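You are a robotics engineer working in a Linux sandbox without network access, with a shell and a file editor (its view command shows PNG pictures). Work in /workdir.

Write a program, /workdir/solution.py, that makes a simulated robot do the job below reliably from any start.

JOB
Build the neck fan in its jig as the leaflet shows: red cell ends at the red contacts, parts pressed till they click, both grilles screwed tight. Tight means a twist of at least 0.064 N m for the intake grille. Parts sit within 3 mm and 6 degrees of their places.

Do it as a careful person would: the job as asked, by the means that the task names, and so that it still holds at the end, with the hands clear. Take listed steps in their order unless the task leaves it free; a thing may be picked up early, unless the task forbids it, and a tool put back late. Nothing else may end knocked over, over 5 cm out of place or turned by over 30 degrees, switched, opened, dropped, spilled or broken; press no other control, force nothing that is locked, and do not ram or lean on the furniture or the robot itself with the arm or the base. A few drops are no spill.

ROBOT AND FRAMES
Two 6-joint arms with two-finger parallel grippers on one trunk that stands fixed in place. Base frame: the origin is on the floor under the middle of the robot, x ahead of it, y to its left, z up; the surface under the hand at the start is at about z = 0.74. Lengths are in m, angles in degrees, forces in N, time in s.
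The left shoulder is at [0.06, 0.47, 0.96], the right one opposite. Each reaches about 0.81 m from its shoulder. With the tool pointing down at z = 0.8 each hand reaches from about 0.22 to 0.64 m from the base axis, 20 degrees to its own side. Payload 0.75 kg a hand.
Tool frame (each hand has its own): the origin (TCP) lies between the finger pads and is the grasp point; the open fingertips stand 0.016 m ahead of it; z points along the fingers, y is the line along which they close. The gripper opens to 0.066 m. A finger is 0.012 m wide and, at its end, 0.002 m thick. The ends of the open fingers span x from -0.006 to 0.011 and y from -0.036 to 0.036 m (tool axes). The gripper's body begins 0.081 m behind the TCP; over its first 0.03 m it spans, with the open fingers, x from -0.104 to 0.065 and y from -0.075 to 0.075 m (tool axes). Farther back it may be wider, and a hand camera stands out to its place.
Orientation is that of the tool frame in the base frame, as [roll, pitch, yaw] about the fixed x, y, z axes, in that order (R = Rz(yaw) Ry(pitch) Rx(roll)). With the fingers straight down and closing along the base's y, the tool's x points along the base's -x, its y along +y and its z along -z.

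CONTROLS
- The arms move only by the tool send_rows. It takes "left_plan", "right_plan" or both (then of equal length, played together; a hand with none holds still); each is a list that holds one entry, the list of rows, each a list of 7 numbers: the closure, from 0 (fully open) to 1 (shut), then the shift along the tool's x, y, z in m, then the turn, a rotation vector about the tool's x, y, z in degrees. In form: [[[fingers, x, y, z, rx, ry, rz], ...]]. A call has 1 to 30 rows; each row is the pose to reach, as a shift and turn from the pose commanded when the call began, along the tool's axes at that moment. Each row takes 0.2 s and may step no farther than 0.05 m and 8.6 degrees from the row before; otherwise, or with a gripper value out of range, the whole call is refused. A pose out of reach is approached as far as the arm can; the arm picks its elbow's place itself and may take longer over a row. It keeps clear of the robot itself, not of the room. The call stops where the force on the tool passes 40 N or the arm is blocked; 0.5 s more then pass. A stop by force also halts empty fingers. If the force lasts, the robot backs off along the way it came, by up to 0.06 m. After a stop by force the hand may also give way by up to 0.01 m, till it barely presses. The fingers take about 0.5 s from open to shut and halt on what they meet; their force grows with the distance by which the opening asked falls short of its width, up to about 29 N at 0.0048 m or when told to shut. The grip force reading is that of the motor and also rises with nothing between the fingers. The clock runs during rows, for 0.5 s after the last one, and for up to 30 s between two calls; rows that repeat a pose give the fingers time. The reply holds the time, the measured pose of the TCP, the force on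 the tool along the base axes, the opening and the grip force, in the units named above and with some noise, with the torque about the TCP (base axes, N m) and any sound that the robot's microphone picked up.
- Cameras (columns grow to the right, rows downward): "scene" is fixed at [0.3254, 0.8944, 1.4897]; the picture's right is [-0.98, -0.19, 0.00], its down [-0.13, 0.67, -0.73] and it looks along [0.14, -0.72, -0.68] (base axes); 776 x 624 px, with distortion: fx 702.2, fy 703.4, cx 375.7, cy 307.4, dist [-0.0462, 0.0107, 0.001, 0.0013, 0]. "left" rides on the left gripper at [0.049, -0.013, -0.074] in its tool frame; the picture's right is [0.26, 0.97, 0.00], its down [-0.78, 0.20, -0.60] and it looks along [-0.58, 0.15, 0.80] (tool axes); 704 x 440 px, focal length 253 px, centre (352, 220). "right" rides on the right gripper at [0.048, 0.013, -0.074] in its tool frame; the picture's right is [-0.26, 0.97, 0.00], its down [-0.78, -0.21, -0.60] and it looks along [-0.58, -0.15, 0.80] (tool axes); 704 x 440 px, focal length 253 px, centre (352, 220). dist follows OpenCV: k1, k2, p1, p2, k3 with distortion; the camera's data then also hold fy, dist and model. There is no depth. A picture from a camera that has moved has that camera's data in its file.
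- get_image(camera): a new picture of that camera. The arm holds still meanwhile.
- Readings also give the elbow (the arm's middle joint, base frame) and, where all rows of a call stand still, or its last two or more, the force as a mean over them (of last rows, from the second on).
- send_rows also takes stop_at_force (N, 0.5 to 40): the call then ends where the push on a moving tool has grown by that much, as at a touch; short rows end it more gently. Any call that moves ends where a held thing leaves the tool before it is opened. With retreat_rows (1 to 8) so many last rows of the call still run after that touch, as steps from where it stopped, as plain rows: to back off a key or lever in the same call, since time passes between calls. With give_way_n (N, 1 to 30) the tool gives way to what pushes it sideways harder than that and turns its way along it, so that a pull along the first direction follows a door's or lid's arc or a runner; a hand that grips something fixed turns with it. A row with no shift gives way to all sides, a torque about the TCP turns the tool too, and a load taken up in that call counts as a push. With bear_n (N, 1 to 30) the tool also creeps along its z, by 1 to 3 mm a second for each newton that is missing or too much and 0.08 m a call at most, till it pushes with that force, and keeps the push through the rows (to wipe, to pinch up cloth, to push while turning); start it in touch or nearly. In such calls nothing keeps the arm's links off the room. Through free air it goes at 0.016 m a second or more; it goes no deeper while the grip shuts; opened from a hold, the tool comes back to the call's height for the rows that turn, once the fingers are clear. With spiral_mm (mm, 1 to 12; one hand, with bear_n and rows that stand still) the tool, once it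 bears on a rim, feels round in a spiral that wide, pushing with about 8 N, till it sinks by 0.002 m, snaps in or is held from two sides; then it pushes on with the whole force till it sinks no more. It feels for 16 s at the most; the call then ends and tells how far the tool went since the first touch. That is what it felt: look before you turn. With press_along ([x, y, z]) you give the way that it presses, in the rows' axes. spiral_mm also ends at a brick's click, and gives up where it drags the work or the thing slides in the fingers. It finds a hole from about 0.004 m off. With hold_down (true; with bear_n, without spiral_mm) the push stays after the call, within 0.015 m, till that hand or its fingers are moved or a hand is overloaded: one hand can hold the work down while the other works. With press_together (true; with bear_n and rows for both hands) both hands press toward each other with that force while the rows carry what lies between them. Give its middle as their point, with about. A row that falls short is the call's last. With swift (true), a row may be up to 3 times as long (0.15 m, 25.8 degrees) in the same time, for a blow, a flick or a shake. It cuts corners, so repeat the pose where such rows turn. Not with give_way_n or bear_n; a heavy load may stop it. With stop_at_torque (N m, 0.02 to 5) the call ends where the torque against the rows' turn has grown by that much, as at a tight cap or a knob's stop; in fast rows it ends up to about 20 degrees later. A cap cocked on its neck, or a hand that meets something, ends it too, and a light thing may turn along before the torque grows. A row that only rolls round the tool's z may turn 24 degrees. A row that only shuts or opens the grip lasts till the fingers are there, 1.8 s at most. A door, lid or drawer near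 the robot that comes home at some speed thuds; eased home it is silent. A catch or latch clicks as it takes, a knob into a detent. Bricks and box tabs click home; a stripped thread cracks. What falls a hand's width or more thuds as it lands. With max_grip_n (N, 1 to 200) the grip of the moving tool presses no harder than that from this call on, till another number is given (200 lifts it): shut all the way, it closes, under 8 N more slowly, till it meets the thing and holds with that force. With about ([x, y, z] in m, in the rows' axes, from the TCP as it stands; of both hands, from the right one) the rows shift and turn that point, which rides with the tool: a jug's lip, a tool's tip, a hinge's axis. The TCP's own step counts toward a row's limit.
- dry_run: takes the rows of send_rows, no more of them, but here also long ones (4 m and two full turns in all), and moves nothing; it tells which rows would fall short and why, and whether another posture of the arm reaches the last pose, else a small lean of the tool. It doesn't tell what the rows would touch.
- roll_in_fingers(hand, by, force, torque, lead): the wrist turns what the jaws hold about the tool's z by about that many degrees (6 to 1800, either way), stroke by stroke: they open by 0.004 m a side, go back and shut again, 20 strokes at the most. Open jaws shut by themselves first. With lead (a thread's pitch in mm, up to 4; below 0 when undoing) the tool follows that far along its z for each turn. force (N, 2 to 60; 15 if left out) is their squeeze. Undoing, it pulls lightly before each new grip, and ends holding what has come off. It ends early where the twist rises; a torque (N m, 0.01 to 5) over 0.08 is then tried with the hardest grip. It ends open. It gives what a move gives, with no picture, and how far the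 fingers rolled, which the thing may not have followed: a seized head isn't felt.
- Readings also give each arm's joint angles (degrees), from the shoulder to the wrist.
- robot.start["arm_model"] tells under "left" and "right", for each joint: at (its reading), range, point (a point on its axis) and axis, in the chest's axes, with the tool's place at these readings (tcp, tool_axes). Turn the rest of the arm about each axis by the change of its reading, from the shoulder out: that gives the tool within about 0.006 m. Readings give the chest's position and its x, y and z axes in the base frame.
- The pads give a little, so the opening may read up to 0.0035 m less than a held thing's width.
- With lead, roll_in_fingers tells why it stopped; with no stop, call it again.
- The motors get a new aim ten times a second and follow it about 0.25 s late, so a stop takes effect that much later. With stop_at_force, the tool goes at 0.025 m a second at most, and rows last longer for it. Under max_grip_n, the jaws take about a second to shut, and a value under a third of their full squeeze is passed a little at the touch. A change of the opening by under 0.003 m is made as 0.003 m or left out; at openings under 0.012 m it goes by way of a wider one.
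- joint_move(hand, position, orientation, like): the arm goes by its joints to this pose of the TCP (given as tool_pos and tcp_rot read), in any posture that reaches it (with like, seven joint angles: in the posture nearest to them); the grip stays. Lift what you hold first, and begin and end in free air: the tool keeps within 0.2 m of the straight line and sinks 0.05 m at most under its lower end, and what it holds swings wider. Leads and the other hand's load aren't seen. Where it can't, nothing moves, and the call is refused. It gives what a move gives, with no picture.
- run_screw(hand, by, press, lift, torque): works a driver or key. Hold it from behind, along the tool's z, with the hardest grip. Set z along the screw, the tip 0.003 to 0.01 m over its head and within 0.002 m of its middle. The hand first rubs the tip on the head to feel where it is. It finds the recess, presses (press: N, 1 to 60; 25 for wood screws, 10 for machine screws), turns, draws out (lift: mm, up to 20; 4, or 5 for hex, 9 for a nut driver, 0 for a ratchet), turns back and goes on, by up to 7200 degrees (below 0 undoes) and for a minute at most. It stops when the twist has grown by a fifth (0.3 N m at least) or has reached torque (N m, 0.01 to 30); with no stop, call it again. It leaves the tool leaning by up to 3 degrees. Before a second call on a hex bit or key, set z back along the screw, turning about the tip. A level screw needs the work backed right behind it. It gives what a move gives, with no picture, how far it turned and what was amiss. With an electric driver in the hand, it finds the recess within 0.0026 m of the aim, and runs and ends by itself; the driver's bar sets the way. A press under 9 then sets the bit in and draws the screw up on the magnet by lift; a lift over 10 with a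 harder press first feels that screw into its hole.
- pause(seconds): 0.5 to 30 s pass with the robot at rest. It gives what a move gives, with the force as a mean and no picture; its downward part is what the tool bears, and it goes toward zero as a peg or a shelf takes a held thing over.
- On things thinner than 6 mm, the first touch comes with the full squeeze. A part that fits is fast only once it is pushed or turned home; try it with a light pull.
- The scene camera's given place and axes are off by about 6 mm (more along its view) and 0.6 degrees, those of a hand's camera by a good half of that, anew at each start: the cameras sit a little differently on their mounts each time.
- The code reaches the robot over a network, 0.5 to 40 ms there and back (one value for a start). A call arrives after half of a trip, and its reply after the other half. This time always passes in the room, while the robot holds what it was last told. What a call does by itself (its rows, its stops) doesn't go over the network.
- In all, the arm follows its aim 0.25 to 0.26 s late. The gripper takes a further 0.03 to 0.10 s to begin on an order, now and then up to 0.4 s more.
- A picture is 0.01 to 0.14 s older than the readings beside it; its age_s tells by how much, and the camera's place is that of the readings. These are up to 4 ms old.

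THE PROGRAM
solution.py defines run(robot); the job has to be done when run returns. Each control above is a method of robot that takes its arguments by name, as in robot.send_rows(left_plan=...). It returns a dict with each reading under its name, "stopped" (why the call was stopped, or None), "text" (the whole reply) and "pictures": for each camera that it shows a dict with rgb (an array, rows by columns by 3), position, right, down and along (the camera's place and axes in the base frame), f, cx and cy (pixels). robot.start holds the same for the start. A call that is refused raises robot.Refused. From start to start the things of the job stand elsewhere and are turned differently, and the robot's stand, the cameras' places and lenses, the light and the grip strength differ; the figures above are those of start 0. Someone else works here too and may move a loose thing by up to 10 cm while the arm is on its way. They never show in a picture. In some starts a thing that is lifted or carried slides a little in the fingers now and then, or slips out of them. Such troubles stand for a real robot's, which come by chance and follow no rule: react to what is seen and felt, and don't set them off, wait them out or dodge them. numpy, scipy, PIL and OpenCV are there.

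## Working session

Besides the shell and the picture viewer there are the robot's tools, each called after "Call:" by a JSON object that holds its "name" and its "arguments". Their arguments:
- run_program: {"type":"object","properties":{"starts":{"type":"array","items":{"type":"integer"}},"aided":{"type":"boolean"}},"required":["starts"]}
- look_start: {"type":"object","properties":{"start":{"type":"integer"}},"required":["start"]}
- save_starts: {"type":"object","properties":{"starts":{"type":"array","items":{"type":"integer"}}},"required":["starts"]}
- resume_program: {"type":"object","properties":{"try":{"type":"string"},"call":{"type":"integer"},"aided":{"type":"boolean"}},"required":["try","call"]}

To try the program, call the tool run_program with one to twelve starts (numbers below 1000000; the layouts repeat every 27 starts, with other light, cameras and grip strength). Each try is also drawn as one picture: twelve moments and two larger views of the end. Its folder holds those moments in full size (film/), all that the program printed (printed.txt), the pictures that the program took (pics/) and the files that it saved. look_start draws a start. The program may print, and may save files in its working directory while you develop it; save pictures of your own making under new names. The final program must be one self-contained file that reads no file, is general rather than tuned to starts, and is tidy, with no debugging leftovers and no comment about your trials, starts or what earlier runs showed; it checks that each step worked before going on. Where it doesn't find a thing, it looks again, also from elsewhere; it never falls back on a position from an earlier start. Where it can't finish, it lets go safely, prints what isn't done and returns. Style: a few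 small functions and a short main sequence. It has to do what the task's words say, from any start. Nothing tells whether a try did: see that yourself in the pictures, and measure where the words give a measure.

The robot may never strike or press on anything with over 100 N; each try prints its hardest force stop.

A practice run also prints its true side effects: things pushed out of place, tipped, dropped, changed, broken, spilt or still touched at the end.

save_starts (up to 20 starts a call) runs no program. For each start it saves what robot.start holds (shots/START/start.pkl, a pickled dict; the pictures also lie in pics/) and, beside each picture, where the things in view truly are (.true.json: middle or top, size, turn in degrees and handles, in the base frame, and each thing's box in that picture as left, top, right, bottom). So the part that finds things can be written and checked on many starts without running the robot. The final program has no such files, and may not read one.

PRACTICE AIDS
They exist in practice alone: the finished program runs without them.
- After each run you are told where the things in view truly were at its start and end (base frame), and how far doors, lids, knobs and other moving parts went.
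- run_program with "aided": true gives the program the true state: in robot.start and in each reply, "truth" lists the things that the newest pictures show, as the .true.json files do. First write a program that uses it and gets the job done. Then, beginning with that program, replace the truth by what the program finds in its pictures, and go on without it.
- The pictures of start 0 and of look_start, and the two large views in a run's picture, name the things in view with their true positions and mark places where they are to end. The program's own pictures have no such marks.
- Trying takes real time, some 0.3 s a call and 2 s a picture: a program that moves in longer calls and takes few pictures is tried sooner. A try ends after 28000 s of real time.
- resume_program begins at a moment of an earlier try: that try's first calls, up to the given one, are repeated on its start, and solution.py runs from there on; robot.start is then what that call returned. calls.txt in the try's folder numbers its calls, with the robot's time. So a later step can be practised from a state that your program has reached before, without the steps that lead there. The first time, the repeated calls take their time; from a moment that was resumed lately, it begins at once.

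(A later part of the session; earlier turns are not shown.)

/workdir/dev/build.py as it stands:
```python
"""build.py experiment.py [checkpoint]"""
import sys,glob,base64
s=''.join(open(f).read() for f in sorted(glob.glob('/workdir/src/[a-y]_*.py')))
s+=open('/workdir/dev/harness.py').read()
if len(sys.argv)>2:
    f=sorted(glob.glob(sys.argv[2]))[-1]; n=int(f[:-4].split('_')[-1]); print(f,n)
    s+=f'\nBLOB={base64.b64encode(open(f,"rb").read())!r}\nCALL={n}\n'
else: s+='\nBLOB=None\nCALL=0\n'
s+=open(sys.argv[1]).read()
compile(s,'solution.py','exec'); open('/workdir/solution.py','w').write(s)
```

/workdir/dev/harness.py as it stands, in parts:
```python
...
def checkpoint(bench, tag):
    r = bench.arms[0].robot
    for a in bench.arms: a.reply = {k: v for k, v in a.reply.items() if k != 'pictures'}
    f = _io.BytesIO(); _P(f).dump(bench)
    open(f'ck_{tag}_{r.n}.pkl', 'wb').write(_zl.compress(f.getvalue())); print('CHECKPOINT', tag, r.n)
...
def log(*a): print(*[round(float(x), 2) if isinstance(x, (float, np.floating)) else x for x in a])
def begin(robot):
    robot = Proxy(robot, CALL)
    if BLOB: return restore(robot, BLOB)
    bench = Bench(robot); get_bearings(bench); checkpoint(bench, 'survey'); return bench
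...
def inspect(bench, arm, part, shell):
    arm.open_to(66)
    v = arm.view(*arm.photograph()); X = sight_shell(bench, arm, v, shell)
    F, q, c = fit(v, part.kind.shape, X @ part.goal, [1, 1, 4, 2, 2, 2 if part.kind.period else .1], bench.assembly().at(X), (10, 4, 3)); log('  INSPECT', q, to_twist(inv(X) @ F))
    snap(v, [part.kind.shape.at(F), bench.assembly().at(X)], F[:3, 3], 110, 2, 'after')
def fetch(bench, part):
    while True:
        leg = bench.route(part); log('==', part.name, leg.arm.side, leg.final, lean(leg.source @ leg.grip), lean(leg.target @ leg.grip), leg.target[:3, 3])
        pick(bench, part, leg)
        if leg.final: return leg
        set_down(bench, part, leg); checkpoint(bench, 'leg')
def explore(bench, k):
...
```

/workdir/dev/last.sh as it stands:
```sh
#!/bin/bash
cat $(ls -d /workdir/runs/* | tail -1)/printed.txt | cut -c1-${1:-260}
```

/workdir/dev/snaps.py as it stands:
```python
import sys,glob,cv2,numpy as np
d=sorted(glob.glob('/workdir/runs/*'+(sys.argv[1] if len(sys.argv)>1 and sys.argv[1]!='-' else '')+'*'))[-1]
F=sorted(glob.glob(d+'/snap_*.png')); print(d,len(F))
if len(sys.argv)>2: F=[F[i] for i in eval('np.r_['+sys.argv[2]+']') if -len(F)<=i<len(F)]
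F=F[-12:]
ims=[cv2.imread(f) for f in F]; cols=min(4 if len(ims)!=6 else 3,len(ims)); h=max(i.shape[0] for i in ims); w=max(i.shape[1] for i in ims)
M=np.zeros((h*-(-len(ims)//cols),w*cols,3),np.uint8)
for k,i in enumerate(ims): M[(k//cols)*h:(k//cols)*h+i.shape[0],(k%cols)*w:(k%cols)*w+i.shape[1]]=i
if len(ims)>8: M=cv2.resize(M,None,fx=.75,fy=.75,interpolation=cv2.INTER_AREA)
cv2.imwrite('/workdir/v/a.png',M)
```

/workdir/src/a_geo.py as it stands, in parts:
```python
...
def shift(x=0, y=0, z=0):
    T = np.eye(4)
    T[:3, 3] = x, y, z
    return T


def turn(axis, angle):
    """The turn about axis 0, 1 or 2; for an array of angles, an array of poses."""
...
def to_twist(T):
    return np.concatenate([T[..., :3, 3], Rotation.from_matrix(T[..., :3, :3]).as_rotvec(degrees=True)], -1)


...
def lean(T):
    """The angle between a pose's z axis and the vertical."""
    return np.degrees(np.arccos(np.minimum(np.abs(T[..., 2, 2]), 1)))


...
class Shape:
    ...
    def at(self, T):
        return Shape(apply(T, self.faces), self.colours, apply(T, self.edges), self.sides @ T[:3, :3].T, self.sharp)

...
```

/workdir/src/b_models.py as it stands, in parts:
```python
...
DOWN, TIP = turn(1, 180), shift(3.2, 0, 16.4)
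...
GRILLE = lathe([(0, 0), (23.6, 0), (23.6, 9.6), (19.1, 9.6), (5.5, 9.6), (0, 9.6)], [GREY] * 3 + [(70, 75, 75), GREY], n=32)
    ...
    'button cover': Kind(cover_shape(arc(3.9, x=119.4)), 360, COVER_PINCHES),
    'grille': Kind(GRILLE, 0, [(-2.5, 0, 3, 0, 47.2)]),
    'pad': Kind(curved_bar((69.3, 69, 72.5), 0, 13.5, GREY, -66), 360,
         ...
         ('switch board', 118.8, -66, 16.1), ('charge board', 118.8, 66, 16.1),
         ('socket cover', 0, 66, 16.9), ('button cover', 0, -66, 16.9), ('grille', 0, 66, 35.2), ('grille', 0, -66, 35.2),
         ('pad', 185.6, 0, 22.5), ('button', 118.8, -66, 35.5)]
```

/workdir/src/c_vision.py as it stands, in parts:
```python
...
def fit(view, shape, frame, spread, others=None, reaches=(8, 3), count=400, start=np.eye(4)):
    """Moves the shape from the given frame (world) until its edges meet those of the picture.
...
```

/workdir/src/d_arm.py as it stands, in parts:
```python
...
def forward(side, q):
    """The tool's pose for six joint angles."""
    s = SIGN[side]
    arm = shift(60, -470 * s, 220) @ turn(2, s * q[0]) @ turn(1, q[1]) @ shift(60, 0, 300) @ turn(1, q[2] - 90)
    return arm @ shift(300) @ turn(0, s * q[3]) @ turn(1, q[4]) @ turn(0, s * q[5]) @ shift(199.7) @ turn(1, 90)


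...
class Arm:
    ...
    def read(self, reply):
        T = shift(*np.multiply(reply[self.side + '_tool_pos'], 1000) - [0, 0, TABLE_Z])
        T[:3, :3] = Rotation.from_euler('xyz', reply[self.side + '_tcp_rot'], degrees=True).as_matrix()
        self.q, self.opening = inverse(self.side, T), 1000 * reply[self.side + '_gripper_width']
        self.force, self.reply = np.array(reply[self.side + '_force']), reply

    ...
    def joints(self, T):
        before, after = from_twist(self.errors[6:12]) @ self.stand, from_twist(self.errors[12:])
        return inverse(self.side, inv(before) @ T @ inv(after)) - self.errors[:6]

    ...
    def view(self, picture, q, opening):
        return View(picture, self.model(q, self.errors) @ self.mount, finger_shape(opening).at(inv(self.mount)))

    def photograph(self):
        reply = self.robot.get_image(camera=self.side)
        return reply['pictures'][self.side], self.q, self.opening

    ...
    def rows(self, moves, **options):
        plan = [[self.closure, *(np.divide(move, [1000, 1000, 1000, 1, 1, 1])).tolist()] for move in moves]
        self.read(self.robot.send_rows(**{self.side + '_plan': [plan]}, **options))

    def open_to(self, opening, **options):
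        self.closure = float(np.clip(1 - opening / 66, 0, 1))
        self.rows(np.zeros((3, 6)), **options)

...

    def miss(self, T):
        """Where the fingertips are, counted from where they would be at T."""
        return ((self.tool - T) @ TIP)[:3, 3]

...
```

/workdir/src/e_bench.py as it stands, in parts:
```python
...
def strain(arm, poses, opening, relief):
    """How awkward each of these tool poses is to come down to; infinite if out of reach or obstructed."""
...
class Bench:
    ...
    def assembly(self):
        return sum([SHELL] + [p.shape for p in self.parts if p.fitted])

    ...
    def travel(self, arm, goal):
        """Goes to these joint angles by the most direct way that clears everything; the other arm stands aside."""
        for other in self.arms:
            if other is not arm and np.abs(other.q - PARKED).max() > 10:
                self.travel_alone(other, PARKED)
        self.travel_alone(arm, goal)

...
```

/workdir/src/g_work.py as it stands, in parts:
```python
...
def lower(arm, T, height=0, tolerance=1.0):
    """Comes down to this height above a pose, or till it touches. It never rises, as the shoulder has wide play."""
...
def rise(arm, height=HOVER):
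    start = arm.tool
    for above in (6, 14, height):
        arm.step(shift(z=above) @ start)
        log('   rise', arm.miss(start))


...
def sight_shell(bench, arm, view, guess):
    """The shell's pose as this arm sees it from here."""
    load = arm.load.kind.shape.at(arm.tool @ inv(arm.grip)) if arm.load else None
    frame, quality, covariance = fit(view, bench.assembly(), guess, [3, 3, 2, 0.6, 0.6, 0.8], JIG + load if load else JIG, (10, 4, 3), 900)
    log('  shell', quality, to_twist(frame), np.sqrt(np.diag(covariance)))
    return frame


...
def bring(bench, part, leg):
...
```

Call:
{"name": "resume_program", "arguments": {"try": "029_start2", "call": 853}}

```text
start 2: the program ran to its end; ended at 1367 s after 41 calls; force stops 0; side effects: neck grille1 is still touched; picture: runs/030_start2/film.png
truly, at the start (base frame, m): blower motor middle [0.502, -0.107, 0.745], turned 146.0 degrees; white impeller middle [0.324, -0.132, 0.749], turned 173.0 degrees; purple cell middle [0.31, 0.344, 0.754], turned -92.0 degrees; charge board middle [0.361, 0.248, 0.748], turned -135.0 degrees; socket cover middle [0.505, 0.26, 0.749], turned -90.0 degrees; intake grille middle [0.488, -0.166, 0.745], turned -92.0 degrees; blower motor middle [0.302, -0.211, 0.745], turned -140.0 degrees; white impeller middle [0.411, -0.204, 0.749], turned 155.0 degrees; purple cell middle [0.308, 0.3, 0.754], turned -92.0 degrees; switch board middle [0.252, -0.275, 0.746], turned -100.0 degrees; button cover middle [0.454, 0.423, 0.749], turned -118.0 degrees; intake grille middle [0.337, -0.318, 0.745], turned -15.0 degrees; orange button middle [0.281, -0.018, 0.745], turned 13.0 degrees; neck pad middle [0.577, -0.243, 0.747], turned -102.0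 degrees; neck fan shell middle [0.454, 0.07, 0.765], turned -90.0 degrees; cell cradle middle [0.309, 0.323, 0.744], turned -92.0 degrees
truly, at the end (base frame, m): white impeller middle [0.371, 0.135, 0.762], turned 134.0 degrees; socket cover middle [0.425, 0.135, 0.767], turned -90.0 degrees; intake grille middle [0.371, 0.135, 0.781], turned -104.0 degrees; white impeller middle [0.371, 0.003, 0.762], turned 109.0 degrees; switch board middle [0.49, 0.003, 0.769], turned 90.0 degrees; button cover middle [0.425, 0.003, 0.767], turned -90.0 degrees; intake grille middle [0.337, -0.318, 0.745], turned -15.0 degrees; neck pad middle [0.577, -0.243, 0.747], turned -102.0 degrees; neck fan shell middle [0.454, 0.069, 0.765], turned -90.0 degrees; cell cradle middle [0.309, 0.322, 0.744], turned -92.0 degrees; leaflet middle [0.75, 0.095, 0.873], turned -83.0 degrees
3.34] 20.18 45.6 [-2.5  1.2  6.4] [0.26, 0.02, 0.4] t: 1328.7
18 [-3.    3.37  3.23] 17.99 45.2 [-3.8  4.1  8.6] [0.15, -0.12, 0.32] t: 1330.0
20 [-3.5   3.79  3.22] 16.18 45.2 [-5.3  4.2  6.9] [0.17, -0.1, 0.37] t: 1331.3
22 [-3.73  3.86  3.43] 14.91 45.2 [-5.   1.7 10.7] [0.34, -0.02, 0.71] t: 1332.6
24 [-4.25  4.27  3.32] 13.28 45.2 [-5.8  4.5 10.2] [0.27, -0.15, 0.75] t: 1333.9
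26 [-7.35  6.02  2.56] 9.81 42.4 [-9.9  9.1  7.5] [-0.01, 0.04, 0.1] t: 1335.7
28 [-7.61  6.52  2.16] 8.06 41.2 [-8.2  7.7 10.1] [0.14, -0.04, 0.18] t: 1337.0
30 [-9.09  8.16  1.05] 6.06 39.2 [-8.8  9.8 11.1] [0.14, -0.07, 0.31] t: 1338.4
32 [-9.14  8.9   1.03] 4.22 38.8 [-9.1  8.9 10.9] [0.2, -0.04, 0.33] t: 1339.7
34 [-9.5   9.32  0.92] 2.53 38.4 [-10.5  10.4   9.6] [0.17, -0.09, 0.39] t: 1341.0
36 [-9.79  9.97  1.04] 0.69 37.6 [-11.   10.3  12.3] [0.26, 0.04, 0.5] t: 1342.8
38 [-12.96  15.78  -1.35] -2.47 25.6 [-16.2  17.7  10.3] [0.05, 0.01, 0.0] t: 1344.1
40 [-13.38  17.07  -1.35] -4.27 23.2 [-13.1  12.6  16.1] [0.41, 0.24, 0.02] t: 1345.4
42 [-13.44  20.63  -2.  ] -6.81 11.6 [-17.2  19.7  17. ] [0.09, 0.12, -0.11] t: 1347.2
44 [-13.19  21.1   -1.89] -8.75 10.4 [-15.3  18.4  16.2] [0.22, 0.22, -0.03] t: 1348.5
-2 [-13.58  20.93  -1.9 ] -7.35 10.4 [-15.   19.5  16.6] [0.2, 0.17, -0.22] t: 1349.8
-4 [-14.35  20.53  -1.69] -5.39 10.4 [-16.9  19.9  17.2] [0.04, 0.13, -0.29] t: 1351.2
-6 [-18.29  19.47  -1.37] -3.02 0.0 [-1.5  2.5  0.9] [0.04, 0.02, 0.04] t: 1352.5 | stopped in row 3 (left hand): the held thing left the tool; the commanded pose is now the measured one
-8 [-18.29  19.47  -1.27] -2.05 0.0 [-2.   2.6  1.5] [0.01, -0.03, -0.07] t: 1353.8
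-10 [-18.47  19.36  -1.26] 0.09 0.0 [-2.1  2.7  1.4] [-0.01, -0.05, -0.11] t: 1355.1
-12 [-18.46  19.34  -1.38] 2.24 0.0 [-1.8  1.4  1.4] [-0.03, -0.07, -0.06] t: 1356.4
-14 [-18.68  19.32  -1.26] 4.1 0.0 [-2.2  1.9  0.3] [0.0, -0.02, -0.11] t: 1357.7
-16 [-18.61  19.3   -1.29] 6.72 0.0 [-2.1  1.6  1.6] [-0.03, -0.05, -0.09] t: 1359.0
-18 [-18.73  19.19  -1.28] 8.23 0.0 [-2.2  2.2  1. ] [-0.01, -0.04, -0.1] t: 1360.3
-20 [-18.82  19.3   -1.07] 10.11 0.0 [-0.8  1.2  0.9] [-0.02, -0.05, -0.13] t: 1361.6
-22 [-19.01  19.17  -1.15] 12.08 0.0 [-1.3  1.7  1.1] [-0.02, -0.04, -0.07] t: 1362.9
-24 [-19.1   19.18  -1.18] 14.7 0.0 [-2.6  2.2  3.1] [-0.06, -0.05, -0.1] t: 1364.2
-26 [-19.19  19.17  -1.17] 16.24 0.0 [-1.7  1.7  1. ] [-0.01, -0.04, -0.1] t: 1365.5
-28 [-19.29  19.05  -1.26] 18.04 0.0 [-0.2 -0.3  4.9] [0.06, 0.1, -0.1] t: 1366.8
```

```bash
cd /workdir; dev/last.sh 200| head -20; cd dev; python snaps.py
```

```text
start [-0.41  0.52  4.07] 34.92 46.4 [-1.1  0.4  0.9] [0.13, -0.1, -0.09] t: 1318.1
2 [-0.69  0.69  3.34] 34.11 46.4 [ 1.7 -1.4  3. ] [0.33, -0.05, 0.18] t: 1319.5
4 [-0.55  0.74  3.35] 31.77 46.4 [ 1.1 -2.3  5.3] [0.42, -0.08, 0.2] t: 1320.8
6 [-0.57  0.82  3.35] 29.95 46.4 [ 1.7 -1.6  3.3] [0.43, -0.09, 0.18] t: 1322.1
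8 [-0.61  0.83  3.48] 28.37 46.4 [-1.8  0.3  0.8] [0.25, -0.22, 0.53] t: 1323.4
10 [-0.64  0.82  3.58] 26.77 46.4 [-1.4  0.4  0.9] [0.05, -0.06, 0.6] t: 1324.7
12 [-1.5   1.69  3.34] 24.08 46.0 [-1.3  0.4  3.5] [-0.03, 0.02, 0.06] t: 1326.0
14 [-2.09  2.15  3.35] 21.92 45.6 [-2.   1.1  5.4] [0.19, -0.08, 0.24] t: 1327.3
16 [-2.45  2.76  3.34] 20.18 45.6 [-2.5  1.2  6.4] [0.26, 0.02, 0.4] t: 1328.7
18 [-3.    3.37  3.23] 17.99 45.2 [-3.8  4.1  8.6] [0.15, -0.12, 0.32] t: 1330.0
20 [-3.5   3.79  3.22] 16.18 45.2 [-5.3  4.2  6.9] [0.17, -0.1, 0.37] t: 1331.3
22 [-3.73  3.86  3.43] 14.91 45.2 [-5.   1.7 10.7] [0.34, -0.02, 0.71] t: 1332.6
24 [-4.25  4.27  3.32] 13.28 45.2 [-5.8  4.5 10.2] [0.27, -0.15, 0.75] t: 1333.9
26 [-7.35  6.02  2.56] 9.81 42.4 [-9.9  9.1  7.5] [-0.01, 0.04, 0.1] t: 1335.7
28 [-7.61  6.52  2.16] 8.06 41.2 [-8.2  7.7 10.1] [0.14, -0.04, 0.18] t: 1337.0
30 [-9.09  8.16  1.05] 6.06 39.2 [-8.8  9.8 11.1] [0.14, -0.07, 0.31] t: 1338.4
32 [-9.14  8.9   1.03] 4.22 38.8 [-9.1  8.9 10.9] [0.2, -0.04, 0.33] t: 1339.7
34 [-9.5   9.32  0.92] 2.53 38.4 [-10.5  10.4   9.6] [0.17, -0.09, 0.39] t: 1341.0
36 [-9.79  9.97  1.04] 0.69 37.6 [-11.   10.3  12.3] [0.26, 0.04, 0.5] t: 1342.8
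38 [-12.96  15.78  -1.35] -2.47 25.6 [-16.2  17.7  10.3] [0.05, 0.01, 0.0] t: 1344.1
/workdir/runs/030_start2 4
```

View /workdir/v/a.png

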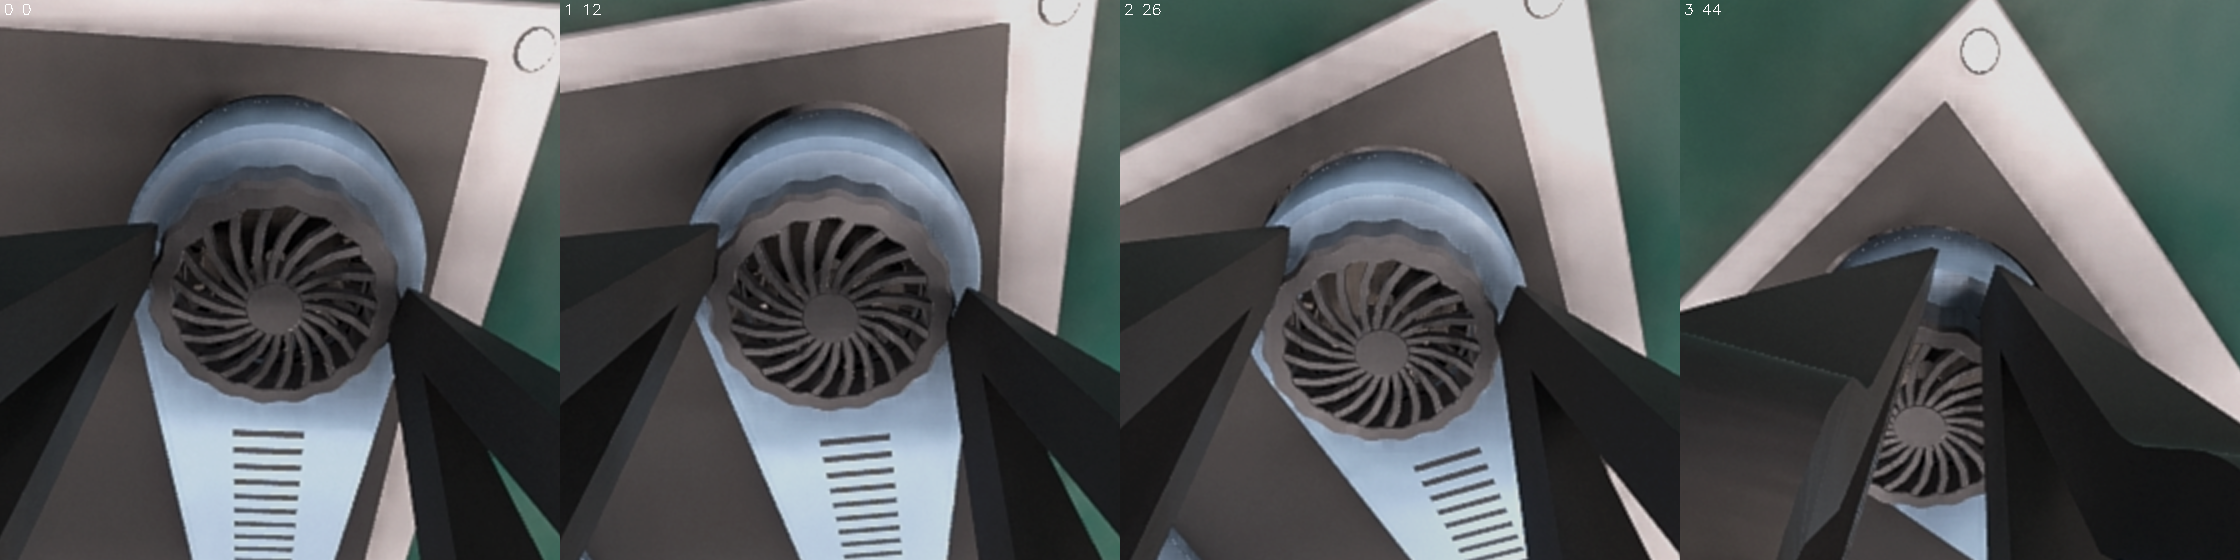

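```bash
cd /workdir; python - <<'E'
p='src/b_models.py'; s=open(p).read()
s=s.replace("('socket cover', 0, 66, 16.9), ('button cover', 0, -66, 16.9), ('grille', 0, 66, 35.2), ('grille', 0, -66, 35.2)","('socket cover', 0, 66, 17.3), ('button cover', 0, -66, 17.3), ('grille', 0, 66, 35.7), ('grille', 0, -66, 35.7)")
s=s.replace("[(-2.5, 0, 3, 0, 47.2)]","[(-1.5, 0, 4, 0, 47.2)]")
open(p,'w').write(s)
p='src/d_arm.py'; s=open(p).read()
s=s.replace('''    def miss(self''','''    def wind(self, axis, angle, **options):
        """Turns the hand clockwise round an upright axis."""
        poses = shift(*axis) @ turn(2, np.linspace(0, -angle, int(angle / 8.2) + 2)[1:]) @ shift(*-axis) @ self.tool
        self.rows(to_twist(inv(forward(self.side, self.q)) @ forward(self.side, self.joints(poses).T)), **options)

    def miss(self''')
open(p,'w').write(s)
p='src/g_work.py'; s=open(p).read()
s+='''

def free_turn(arm, poses, relief):
    """How far each of these tool poses, 10 degrees apart clockwise, can be turned on."""
    free = np.tile(strain(arm, poses, 66, relief) < 6, 2)
    return np.array([10 * (np.cumprod(free[k:k + 18]).sum() - 1) for k in range(36)])


def twist_tight(arm, axis, angle):
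    """One stroke; whether the thread came to its stop and bore a firm twist."""
    arm.wind(axis, max(angle, 5), stop_at_torque=0.1)
    log('  stroke', angle, arm.q, (arm.tool @ TIP)[:3, 3], arm.opening, arm.force, arm.reply[arm.side + '_moment'], arm.reply['stopped'])
    for _ in range(5 if arm.reply['stopped'] else 0):
        arm.wind(axis, 2.5)
        log('     twist', arm.reply[arm.side + '_moment'], arm.q[5], arm.opening)
        if arm.reply[arm.side + '_moment'][2] > 0.3:
            return True
    return False


def screw(bench, part, arm, shell):
    relief, spins = bench.relief(without=part), turn(2, np.arange(0, -360, -10))
    held = shift(*part.goal[:3, 3]) @ spins @ shift(*-part.goal[:3, 3]) @ arm.tool
    starts = np.array([part.goal @ spins @ grip for grip, _ in part.kind.holds])
    turns = np.array([free_turn(arm, poses, relief) for poses in starts])
    merit = turns - 2 * lean(starts) - 3 * np.minimum(strain(arm, starts, 66, relief), 6)
    best = np.unravel_index(merit.argmax(), merit.shape)
    angle = free_turn(arm, held, relief)[0]
    for _ in range(int(1800 / turns[best])):
        if twist_tight(arm, (shell @ part.goal)[:3, 3], angle):
            return True
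        arm.open_to(66)
        arm.load, part.pose, angle = None, part.goal, turns[best]
        rise(arm, 25)
        bench.travel(arm, arm.joints(shift(z=35) @ starts[best]))
        v = arm.view(*arm.photograph()); shell = sight_shell(bench, arm, v, shell)
        F,q,_=fit(v,GRILLE,shell@part.goal@shift(z=2),[.3,.3,3,1,1,.1],bench.assembly().at(shell)); log('  INSPECT',q,to_twist(inv(shell)@F))
        lower(arm, shell @ starts[best], 1.5)
        arm.open_to(0)
        log('  regrip', (arm.tool @ TIP)[:3, 3], arm.opening)
    return False
'''
s=s.replace("        log('   rise', arm.miss(start))\n","")
open(p,'w').write(s)
E
cd dev;  cat > x2.py <<'E'
def run(robot):
    bench=begin(robot)
    for k in (10,11):
        part = bench.parts[k]; leg = fetch(bench, part); arm = leg.arm
        shell = bring(bench, part, leg)
        lower(arm, shell @ leg.target @ arm.grip, -3, 3); log('  touch', arm.miss(shell @ leg.target @ arm.grip), arm.force)
        log('TIGHT',screw(bench,part,arm,shell)); arm.open_to(66); rise(arm); inspect(bench,arm,part,shell); part.fitted=True
        checkpoint(bench,f'done{k}')
    for k in (12,13):
        if not explore(bench,k): break
E
python build.py x2.py '/workdir/runs/026_start2/ck_done9_*'
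```

```text
/workdir/runs/026_start2/ck_done9_672.pkl 672
```

Call:
{"name": "resume_program", "arguments": {"try": "026_start2", "call": 672}}

```text
start 2: the program ran to its end; ended at 1701 s after 446 calls; force stops 0; side effects: none; picture: runs/031_start2/film.png
truly, at the start (base frame, m): blower motor middle [0.502, -0.107, 0.745], turned 146.0 degrees; white impeller middle [0.324, -0.132, 0.749], turned 173.0 degrees; purple cell middle [0.31, 0.344, 0.754], turned -92.0 degrees; charge board middle [0.361, 0.248, 0.748], turned -135.0 degrees; socket cover middle [0.505, 0.26, 0.749], turned -90.0 degrees; intake grille middle [0.488, -0.166, 0.745], turned -92.0 degrees; blower motor middle [0.302, -0.211, 0.745], turned -140.0 degrees; white impeller middle [0.411, -0.204, 0.749], turned 155.0 degrees; purple cell middle [0.308, 0.3, 0.754], turned -92.0 degrees; switch board middle [0.252, -0.275, 0.746], turned -100.0 degrees; button cover middle [0.454, 0.423, 0.749], turned -118.0 degrees; intake grille middle [0.337, -0.318, 0.745], turned -15.0 degrees; orange button middle [0.281, -0.018, 0.745], turned 13.0 degrees; neck pad middle [0.577, -0.243, 0.747], turned -102.0 degrees; neck fan shell middle [0.454, 0.07, 0.765], turned -90.0 degrees; cell cradle middle [0.309, 0.323, 0.744], turned -92.0 degrees
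truly, at the end (base frame, m): socket cover middle [0.424, 0.137, 0.767], turned -90.0 degrees; intake grille middle [0.37, 0.137, 0.781], turned -146.0 degrees; white impeller middle [0.37, 0.005, 0.762], turned 109.0 degrees; switch board middle [0.489, 0.005, 0.769], turned 90.0 degrees; button cover middle [0.424, 0.005, 0.767], turned -90.0 degrees; intake grille middle [0.37, 0.005, 0.781], turned -31.0 degrees; neck pad middle [0.538, 0.071, 0.769], turned -90.0 degrees; neck fan shell middle [0.453, 0.071, 0.765], turned -90.0 degrees; leaflet middle [0.75, 0.095, 0.873], turned -83.0 degrees; cell cradle middle [0.309, 0.322, 0.744], turned -92.0 degrees
anded pose is now the measured one
     twist [-0.05, -0.02, 0.5] 75.44 45.6
TIGHT True
  shell 0.72 [ 0.71  0.79  0.26 -0.18  0.2  -0.66] [0.16 0.12 0.28 0.16 0.17 0.08]
  INSPECT 0.77 [  0.02 -66.32  34.62   0.72   2.04   0.  ]
CHECKPOINT done11 1020
== pad right False 8.04 8.0 [-125.   50.    0.]
  sight pad 0.83 0.95 [ 0.07  0.88  0.35 -0.02 -0.12  0.26]
   lower 16.17 2.7/10.2/1 0.6/7.2/2 0.9/6.7/1 0.9/2.7/2 1.6/0.9/3 1.4/-3.3/-0
  sight pad 0.8 0.93 [-0.23 -1.03 -1.27  0.06 -0.01 -0.06]
   lower 0.5 2.3/12.3/1 1.0/11.7/1 3.0/11.7/1 1.3/5.8/2 1.3/2.3/1 1.0/1.8/1 0.3/-1.3/-0
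  closed 24.0 24.2 32.9
  lifted 24.0
  load 0.39 0.35 [ 2.41  0.58 -0.05 -0.85 -4.9   1.1 ]
   lower -6 1.6/11.5/-0 0.7/10.5/3 0.7/8.7/4 0.7/5.8/5 1.1/5.7/8
  down [-125.07   51.12   -0.1    -0.19   -0.41  179.99] [-2.9 -9.   7.6]
  eased [-1.4 -1.9  3.1]
CHECKPOINT leg 1061
== pad left True 8.0 8.0 [185.6   0.   22.5]
  sight pad 0.82 0.96 [-3.91  1.34  0.26 -0.15  0.08 -1.11]
   lower 16.12 2.2/10.3/1 1.2/6.4/2 2.0/2.4/2 1.1/0.9/2 1.1/0.6/2
  sight pad 0.82 0.94 [-0.25  0.33  0.14 -0.03  0.03  0.02]
   lower 0.5 1.6/11.2/1 0.7/7.9/2 0.8/6.2/3 0.9/2.5/2 1.6/0.2/2 0.5/-0.3/1
  closed 24.0 24.2 33.3
  lifted 24.0
  load 0.75 0.74 [ 0.12  0.68 -0.3  -0.3  -0.03  0.36]
  shell 0.66 [ 0.9   0.82  0.67  0.22 -0.11 -0.49] [0.27 0.37 0.69 0.29 0.34 0.15]
  offset [-7.41  4.5  50.65  0.88  1.11 -0.5 ]
   lower 13 0.2/10.0/2 0.2/6.7/2 0.1/4.0/1 0.5/1.7/1 2.1/-1.7/1
  load 0.81 0.79 [ 0.02  0.05  0.07  0.07  0.14 -0.14]
  shell 0.67 [ 0.8   1.16  0.54  0.39 -0.11 -0.54] [0.76 1.19 0.93 0.3  0.47 0.57]
  offset [-1.45  1.32 10.91  0.12  0.5   0.14]
   lower 7.5 1.9/3.7/1 0.6/-1.0/0
CHECKPOINT above12 1100
   lower -3 0.6/9.5/0 0.8/9.2/1 0.5/7.0/2 0.4/3.9/4 0.6/3.3/5 0.6/3.2/7
  touch [ 0.6  -0.2   0.37] [-7.8  6.9  7.4] t: 1676.5
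  bear 10 [ 0.76 -0.4   0.12] [-11.    8.1  12.1] t: 1678.6
  bear 14 [ 0.86 -0.3  -0.18] [-12.2  10.   14.8] t: 1680.7
  bear 18 [ 0.92 -0.2  -0.73] [-15.2  11.3  18.5] t: 1682.8
  bear 23 [ 1.07 -0.21 -0.74] [-16.7  13.2  23.1] t: 1685.0
  bear 29 [ 2.4  -1.66 -2.66] [-17.5  12.4  28.3] t: 1687.0
  load 0.85 0.8 [ 1.06  0.1  -1.74  0.29 -0.49 -0.29]
  shell 0.64 [ 1.21  1.09  0.25  0.08 -0.02 -0.6 ] [0.8  1.31 0.98 0.29 0.48 0.62]
  offset [ 1.29 -0.48  0.01 -0.93 -0.38  0.25]
  eased [-4.   3.8  1. ]
  shell 0.52 [-0.51  0.66  1.31  0.66 -0.1   0.25] [0.25 0.4  0.76 0.35 0.35 0.15]
  INSPECT 0.77 [186.49  -0.53  22.49   0.18  -2.01  -0.31]
CHECKPOINT done12 1118
```

```bash
cd /workdir; dev/last.sh 230| grep -v 'shell\|lower\|sight' | head -120
```

```text
== grille right False 0.07 0.0 [-125.    0.    0.]
  closed 45.2 47.2 32.6
  lifted 45.2
  load 0.44 0.28 [-0.64  0.04  0.47 -1.24 -1.99  0.02]
  down [-124.68    1.29   -1.24    0.23    0.23   15.09] [-1.7 -8.2  8.8]
  eased [-0.8 -1.3  3.4]
CHECKPOINT leg 712
== grille left True 0.0 0.0 [ 0.  66.  35.7]
  closed 46.8 47.2 32.9
  lifted 46.8
  load 0.6 0.82 [-0.02  0.21  0.68  1.63 -2.14 -0.55]
  offset [-4.96  4.49 52.23 -1.67  0.67  0.85]
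  load 0.61 0.9 [-0.12 -0.09  0.12 -0.12  0.57 -0.27]
  offset [-1.61  1.49 13.65  1.87  0.92  0.16]
  touch [ 0.97 -0.15  2.03] [-2.3  3.8  6.4]
  stroke 160 [  47.55   31.68   96.86   -1.06   48.67 -159.47] [ 0.18 66.17 41.96] 46.8 [-0.4  1.4  5.4] [0.07, -0.08, 0.06] None
  INSPECT 0.7 [ 0.14 65.58 36.36  0.52  0.1  -0.  ]
  regrip [-0.   66.87 40.9 ] 45.2
  stroke 170 [  48.21   33.84   93.01   -3.25   53.85 -161.86] [ 1.08 66.26 40.39] 45.2 [0.1 1.4 4.8] [0.04, -0.14, 0.11] None
  INSPECT 0.7 [ 0.28 65.65 36.01  0.54  0.3  -0.  ]
  regrip [-0.38 66.85 40.52] 46.8
  stroke 170 [  48.41   33.95   92.86   -4.17   54.17 -160.91] [ 1.66 67.42 40.17] 46.8 [ 3.  -3.3  4.8] [0.24, -0.03, 0.07] None
  INSPECT 0.71 [ 0.06 65.64 36.19  0.7   0.89 -0.  ]
  regrip [-0.44 68.54 42.27] 46.4
  stroke 170 [  48.32   33.97   92.44   -4.13   54.62 -161.65] [ 2.81 66.97 41.77] 46.4 [ 0.4 -2.6  6.9] [0.28, 0.0, 0.08] None
  INSPECT 0.72 [ 0.13 65.66 35.8   0.72  1.18  0.  ]
  regrip [ 0.14 68.07 41.02] 45.6
  stroke 170 [  48.28   33.95   92.82   -3.9    54.23 -161.21] [ 1.84 67.56 40.29] 45.6 [-0.8 -1.2  6. ] [0.19, -0.06, 0.08] None
  INSPECT 0.73 [ 0.13 65.72 35.53  0.37  1.3  -0.  ]
  regrip [-0.38 68.8  41.26] 46.4
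  stroke 170 [  48.2    33.89   92.77   -3.72   54.13 -162.1 ] [ 2.47 66.95 40.93] 46.8 [ 0.6 -0.7  5.9] [0.12, -0.08, 0.06] None
  INSPECT 0.71 [ 0.09 65.84 35.46  0.41  0.56  0.  ]
  regrip [-0.35 68.44 40.63] 46.4
  stroke 170 [ 48.2   34.38  92.26  -3.11  54.27 -82.06] [ 1.35 68.63 39.19] 45.2 [ 0.6 -0.6  2.8] [0.06, 0.11, -0.17] stopped in row 12 (left hand): the torque grew by the amount asked; the commanded pose is now the measured one
     twist [-0.12, -0.18, 0.16] -83.44 45.2
     twist [-0.11, -0.13, 0.67] -84.8 45.6
TIGHT True
  INSPECT 0.79 [ 0.16 65.91 35.59 -0.01  0.07  0.  ]
CHECKPOINT done10 868
== grille right True 0.01 0.0 [  0.  -66.   35.7]
  closed 45.2 47.2 33.2
  lifted 45.2
  load 0.37 0.8 [-0.14  0.39  0.42 -0.31 -2.09 -0.07]
  offset [-3.09 -5.96 52.46 -0.33 -1.26  1.03]
  load 0.46 0.85 [-0.32 -0.43  1.16 -0.51  1.94 -0.05]
  offset [-1.26 -1.77 10.8  -0.41  2.67 -0.24]
  touch [ 1.13 -0.32  0.38] [ 0.  -1.7 10.8]
  stroke 120 [ 56.38  52.55  56.63   0.52  68.76 158.51] [  0.97 -63.11  41.74] 45.2 [1.8 2.4 9.7] [-0.18, -0.08, 0.05] None
  INSPECT 0.62 [  0.01 -65.82  36.9    0.02   0.54  -0.  ]
  regrip [  0.74 -65.84  39.38] 46.8
  stroke 170 [ 56.97  55.59  51.02  -1.48  74.37 134.78] [  0.15 -64.14  39.13] 46.8 [0.2 1.3 3.2] [0.17, -0.38, 0.07] None
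  INSPECT 0.63 [  0.09 -65.82  36.6   -0.09   0.74   0.  ]
  regrip [ -0.18 -68.09  41.96] 46.0
  stroke 170 [ 57.11  55.47  50.85  -1.55  74.31 135.03] [  0.02 -62.28  41.16] 45.6 [3.  2.5 6.8] [-0.18, 0.19, 0.1] None
  INSPECT 0.63 [  0.18 -65.81  36.39  -0.11   0.57   0.  ]
  regrip [ -0.09 -67.78  41.16] 46.0
  stroke 170 [ 57.17  55.44  51.07  -1.62  74.2  135.11] [ -0.58 -62.61  40.34] 45.6 [0.9 0.3 4. ] [-0.05, 0.2, 0.09] None
  INSPECT 0.65 [ -0.14 -65.78  36.16  -0.7    0.93  -0.  ]
  regrip [  0.28 -66.56  41.18] 46.8
  stroke 170 [ 56.99  55.97  50.01  -1.4   75.36 135.05] [ -0.02 -63.58  40.4 ] 46.8 [2.7 5.2 6.6] [0.09, 0.05, 0.04] None
  INSPECT 0.62 [  0.17 -65.86  35.82   0.08   0.03  -0.  ]
  regrip [  0.41 -66.59  42.25] 46.4
  stroke 170 [ 56.95  55.36  50.97  -1.33  74.65 134.71] [ -0.19 -64.01  41.64] 46.4 [0.7 0.6 4. ] [0.06, -0.01, 0.06] None
  INSPECT 0.64 [  0.09 -65.75  35.57  -0.28   0.54  -0.  ]
  regrip [  0.21 -69.02  38.16] 45.6
  stroke 170 [56.96 56.31 49.87 -0.79 75.06 74.68] [ -3.67 -64.04  37.72] 45.6 [-3.1 -2.7 -0.5] [0.17, -0.18, -0.17] stopped in row 15 (right hand): the torque grew by the amount asked; the commanded pose is now the measured one
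     twist [-0.05, -0.02, 0.5] 75.44 45.6
TIGHT True
  INSPECT 0.77 [  0.02 -66.32  34.62   0.72   2.04   0.  ]
CHECKPOINT done11 1020
== pad right False 8.04 8.0 [-125.   50.    0.]
  closed 24.0 24.2 32.9
  lifted 24.0
  load 0.39 0.35 [ 2.41  0.58 -0.05 -0.85 -4.9   1.1 ]
  down [-125.07   51.12   -0.1    -0.19   -0.41  179.99] [-2.9 -9.   7.6]
  eased [-1.4 -1.9  3.1]
CHECKPOINT leg 1061
== pad left True 8.0 8.0 [185.6   0.   22.5]
  closed 24.0 24.2 33.3
  lifted 24.0
  load 0.75 0.74 [ 0.12  0.68 -0.3  -0.3  -0.03  0.36]
  offset [-7.41  4.5  50.65  0.88  1.11 -0.5 ]
  load 0.81 0.79 [ 0.02  0.05  0.07  0.07  0.14 -0.14]
  offset [-1.45  1.32 10.91  0.12  0.5   0.14]
CHECKPOINT above12 1100
  touch [ 0.6  -0.2   0.37] [-7.8  6.9  7.4] t: 1676.5
  bear 10 [ 0.76 -0.4   0.12] [-11.    8.1  12.1] t: 1678.6
  bear 14 [ 0.86 -0.3  -0.18] [-12.2  10.   14.8] t: 1680.7
  bear 18 [ 0.92 -0.2  -0.73] [-15.2  11.3  18.5] t: 1682.8
  bear 23 [ 1.07 -0.21 -0.74] [-16.7  13.2  23.1] t: 1685.0
  bear 29 [ 2.4  -1.66 -2.66] [-17.5  12.4  28.3] t: 1687.0
  load 0.85 0.8 [ 1.06  0.1  -1.74  0.29 -0.49 -0.29]
  offset [ 1.29 -0.48  0.01 -0.93 -0.38  0.25]
  eased [-4.   3.8  1. ]
  INSPECT 0.77 [186.49  -0.53  22.49   0.18  -2.01  -0.31]
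CHECKPOINT done12 1118
```

```bash
cd /workdir; ls; ls dev runs | head -100; wc -l src/*.py
```

```text
dev
pics
runs
shots
solution.py
src
start0
tab.py
v
dev:
base.py
build.py
cams.pkl
crop.py
exp_servo.py
exp_survey.py
f1.py
f2.py
f3.py
f4.py
f5.py
finger1.pkl
finger2.pkl
geo.py
harness.py
kin.py
l1.py
l2.py
last.sh
lib.py
m1.py
m2.py
m3.py
m4.py
m5.py
m6.py
m7.py
mont.py
p1.py
parts1.py
plot.py
q1.py
q2.py
q3.py
s1.py
shell1.pkl
shell2.pkl
shell3.pkl
shell4.pkl
snaps.py
t1.py
t2.py
t3.py
t4.py
t5.py
t6.py
tools.py
v1.py
x1.py
x2.py
x3.py
x4.py
x5.py
x6.py

runs:
003_start0
004_start8
005_start8
006_start17
007_start17
008_start1
009_start0
009_start11
009_start13
009_start22
009_start3
009_start5
010_start2
011_start2
012_start2
013_start2
014_start2
015_start2
016_start2
017_start2
018_start2
019_start2
020_start2
021_start2
022_start2
023_start2
024_start2
025_start2
026_start2
027_start2
028_start2
029_start2
030_start2
031_start2
  140 src/a_geo.py
  133 src/b_models.py
  200 src/c_vision.py
  140 src/d_arm.py
  139 src/e_bench.py
  111 src/f_survey.py
  160 src/g_work.py
 1023 total
```

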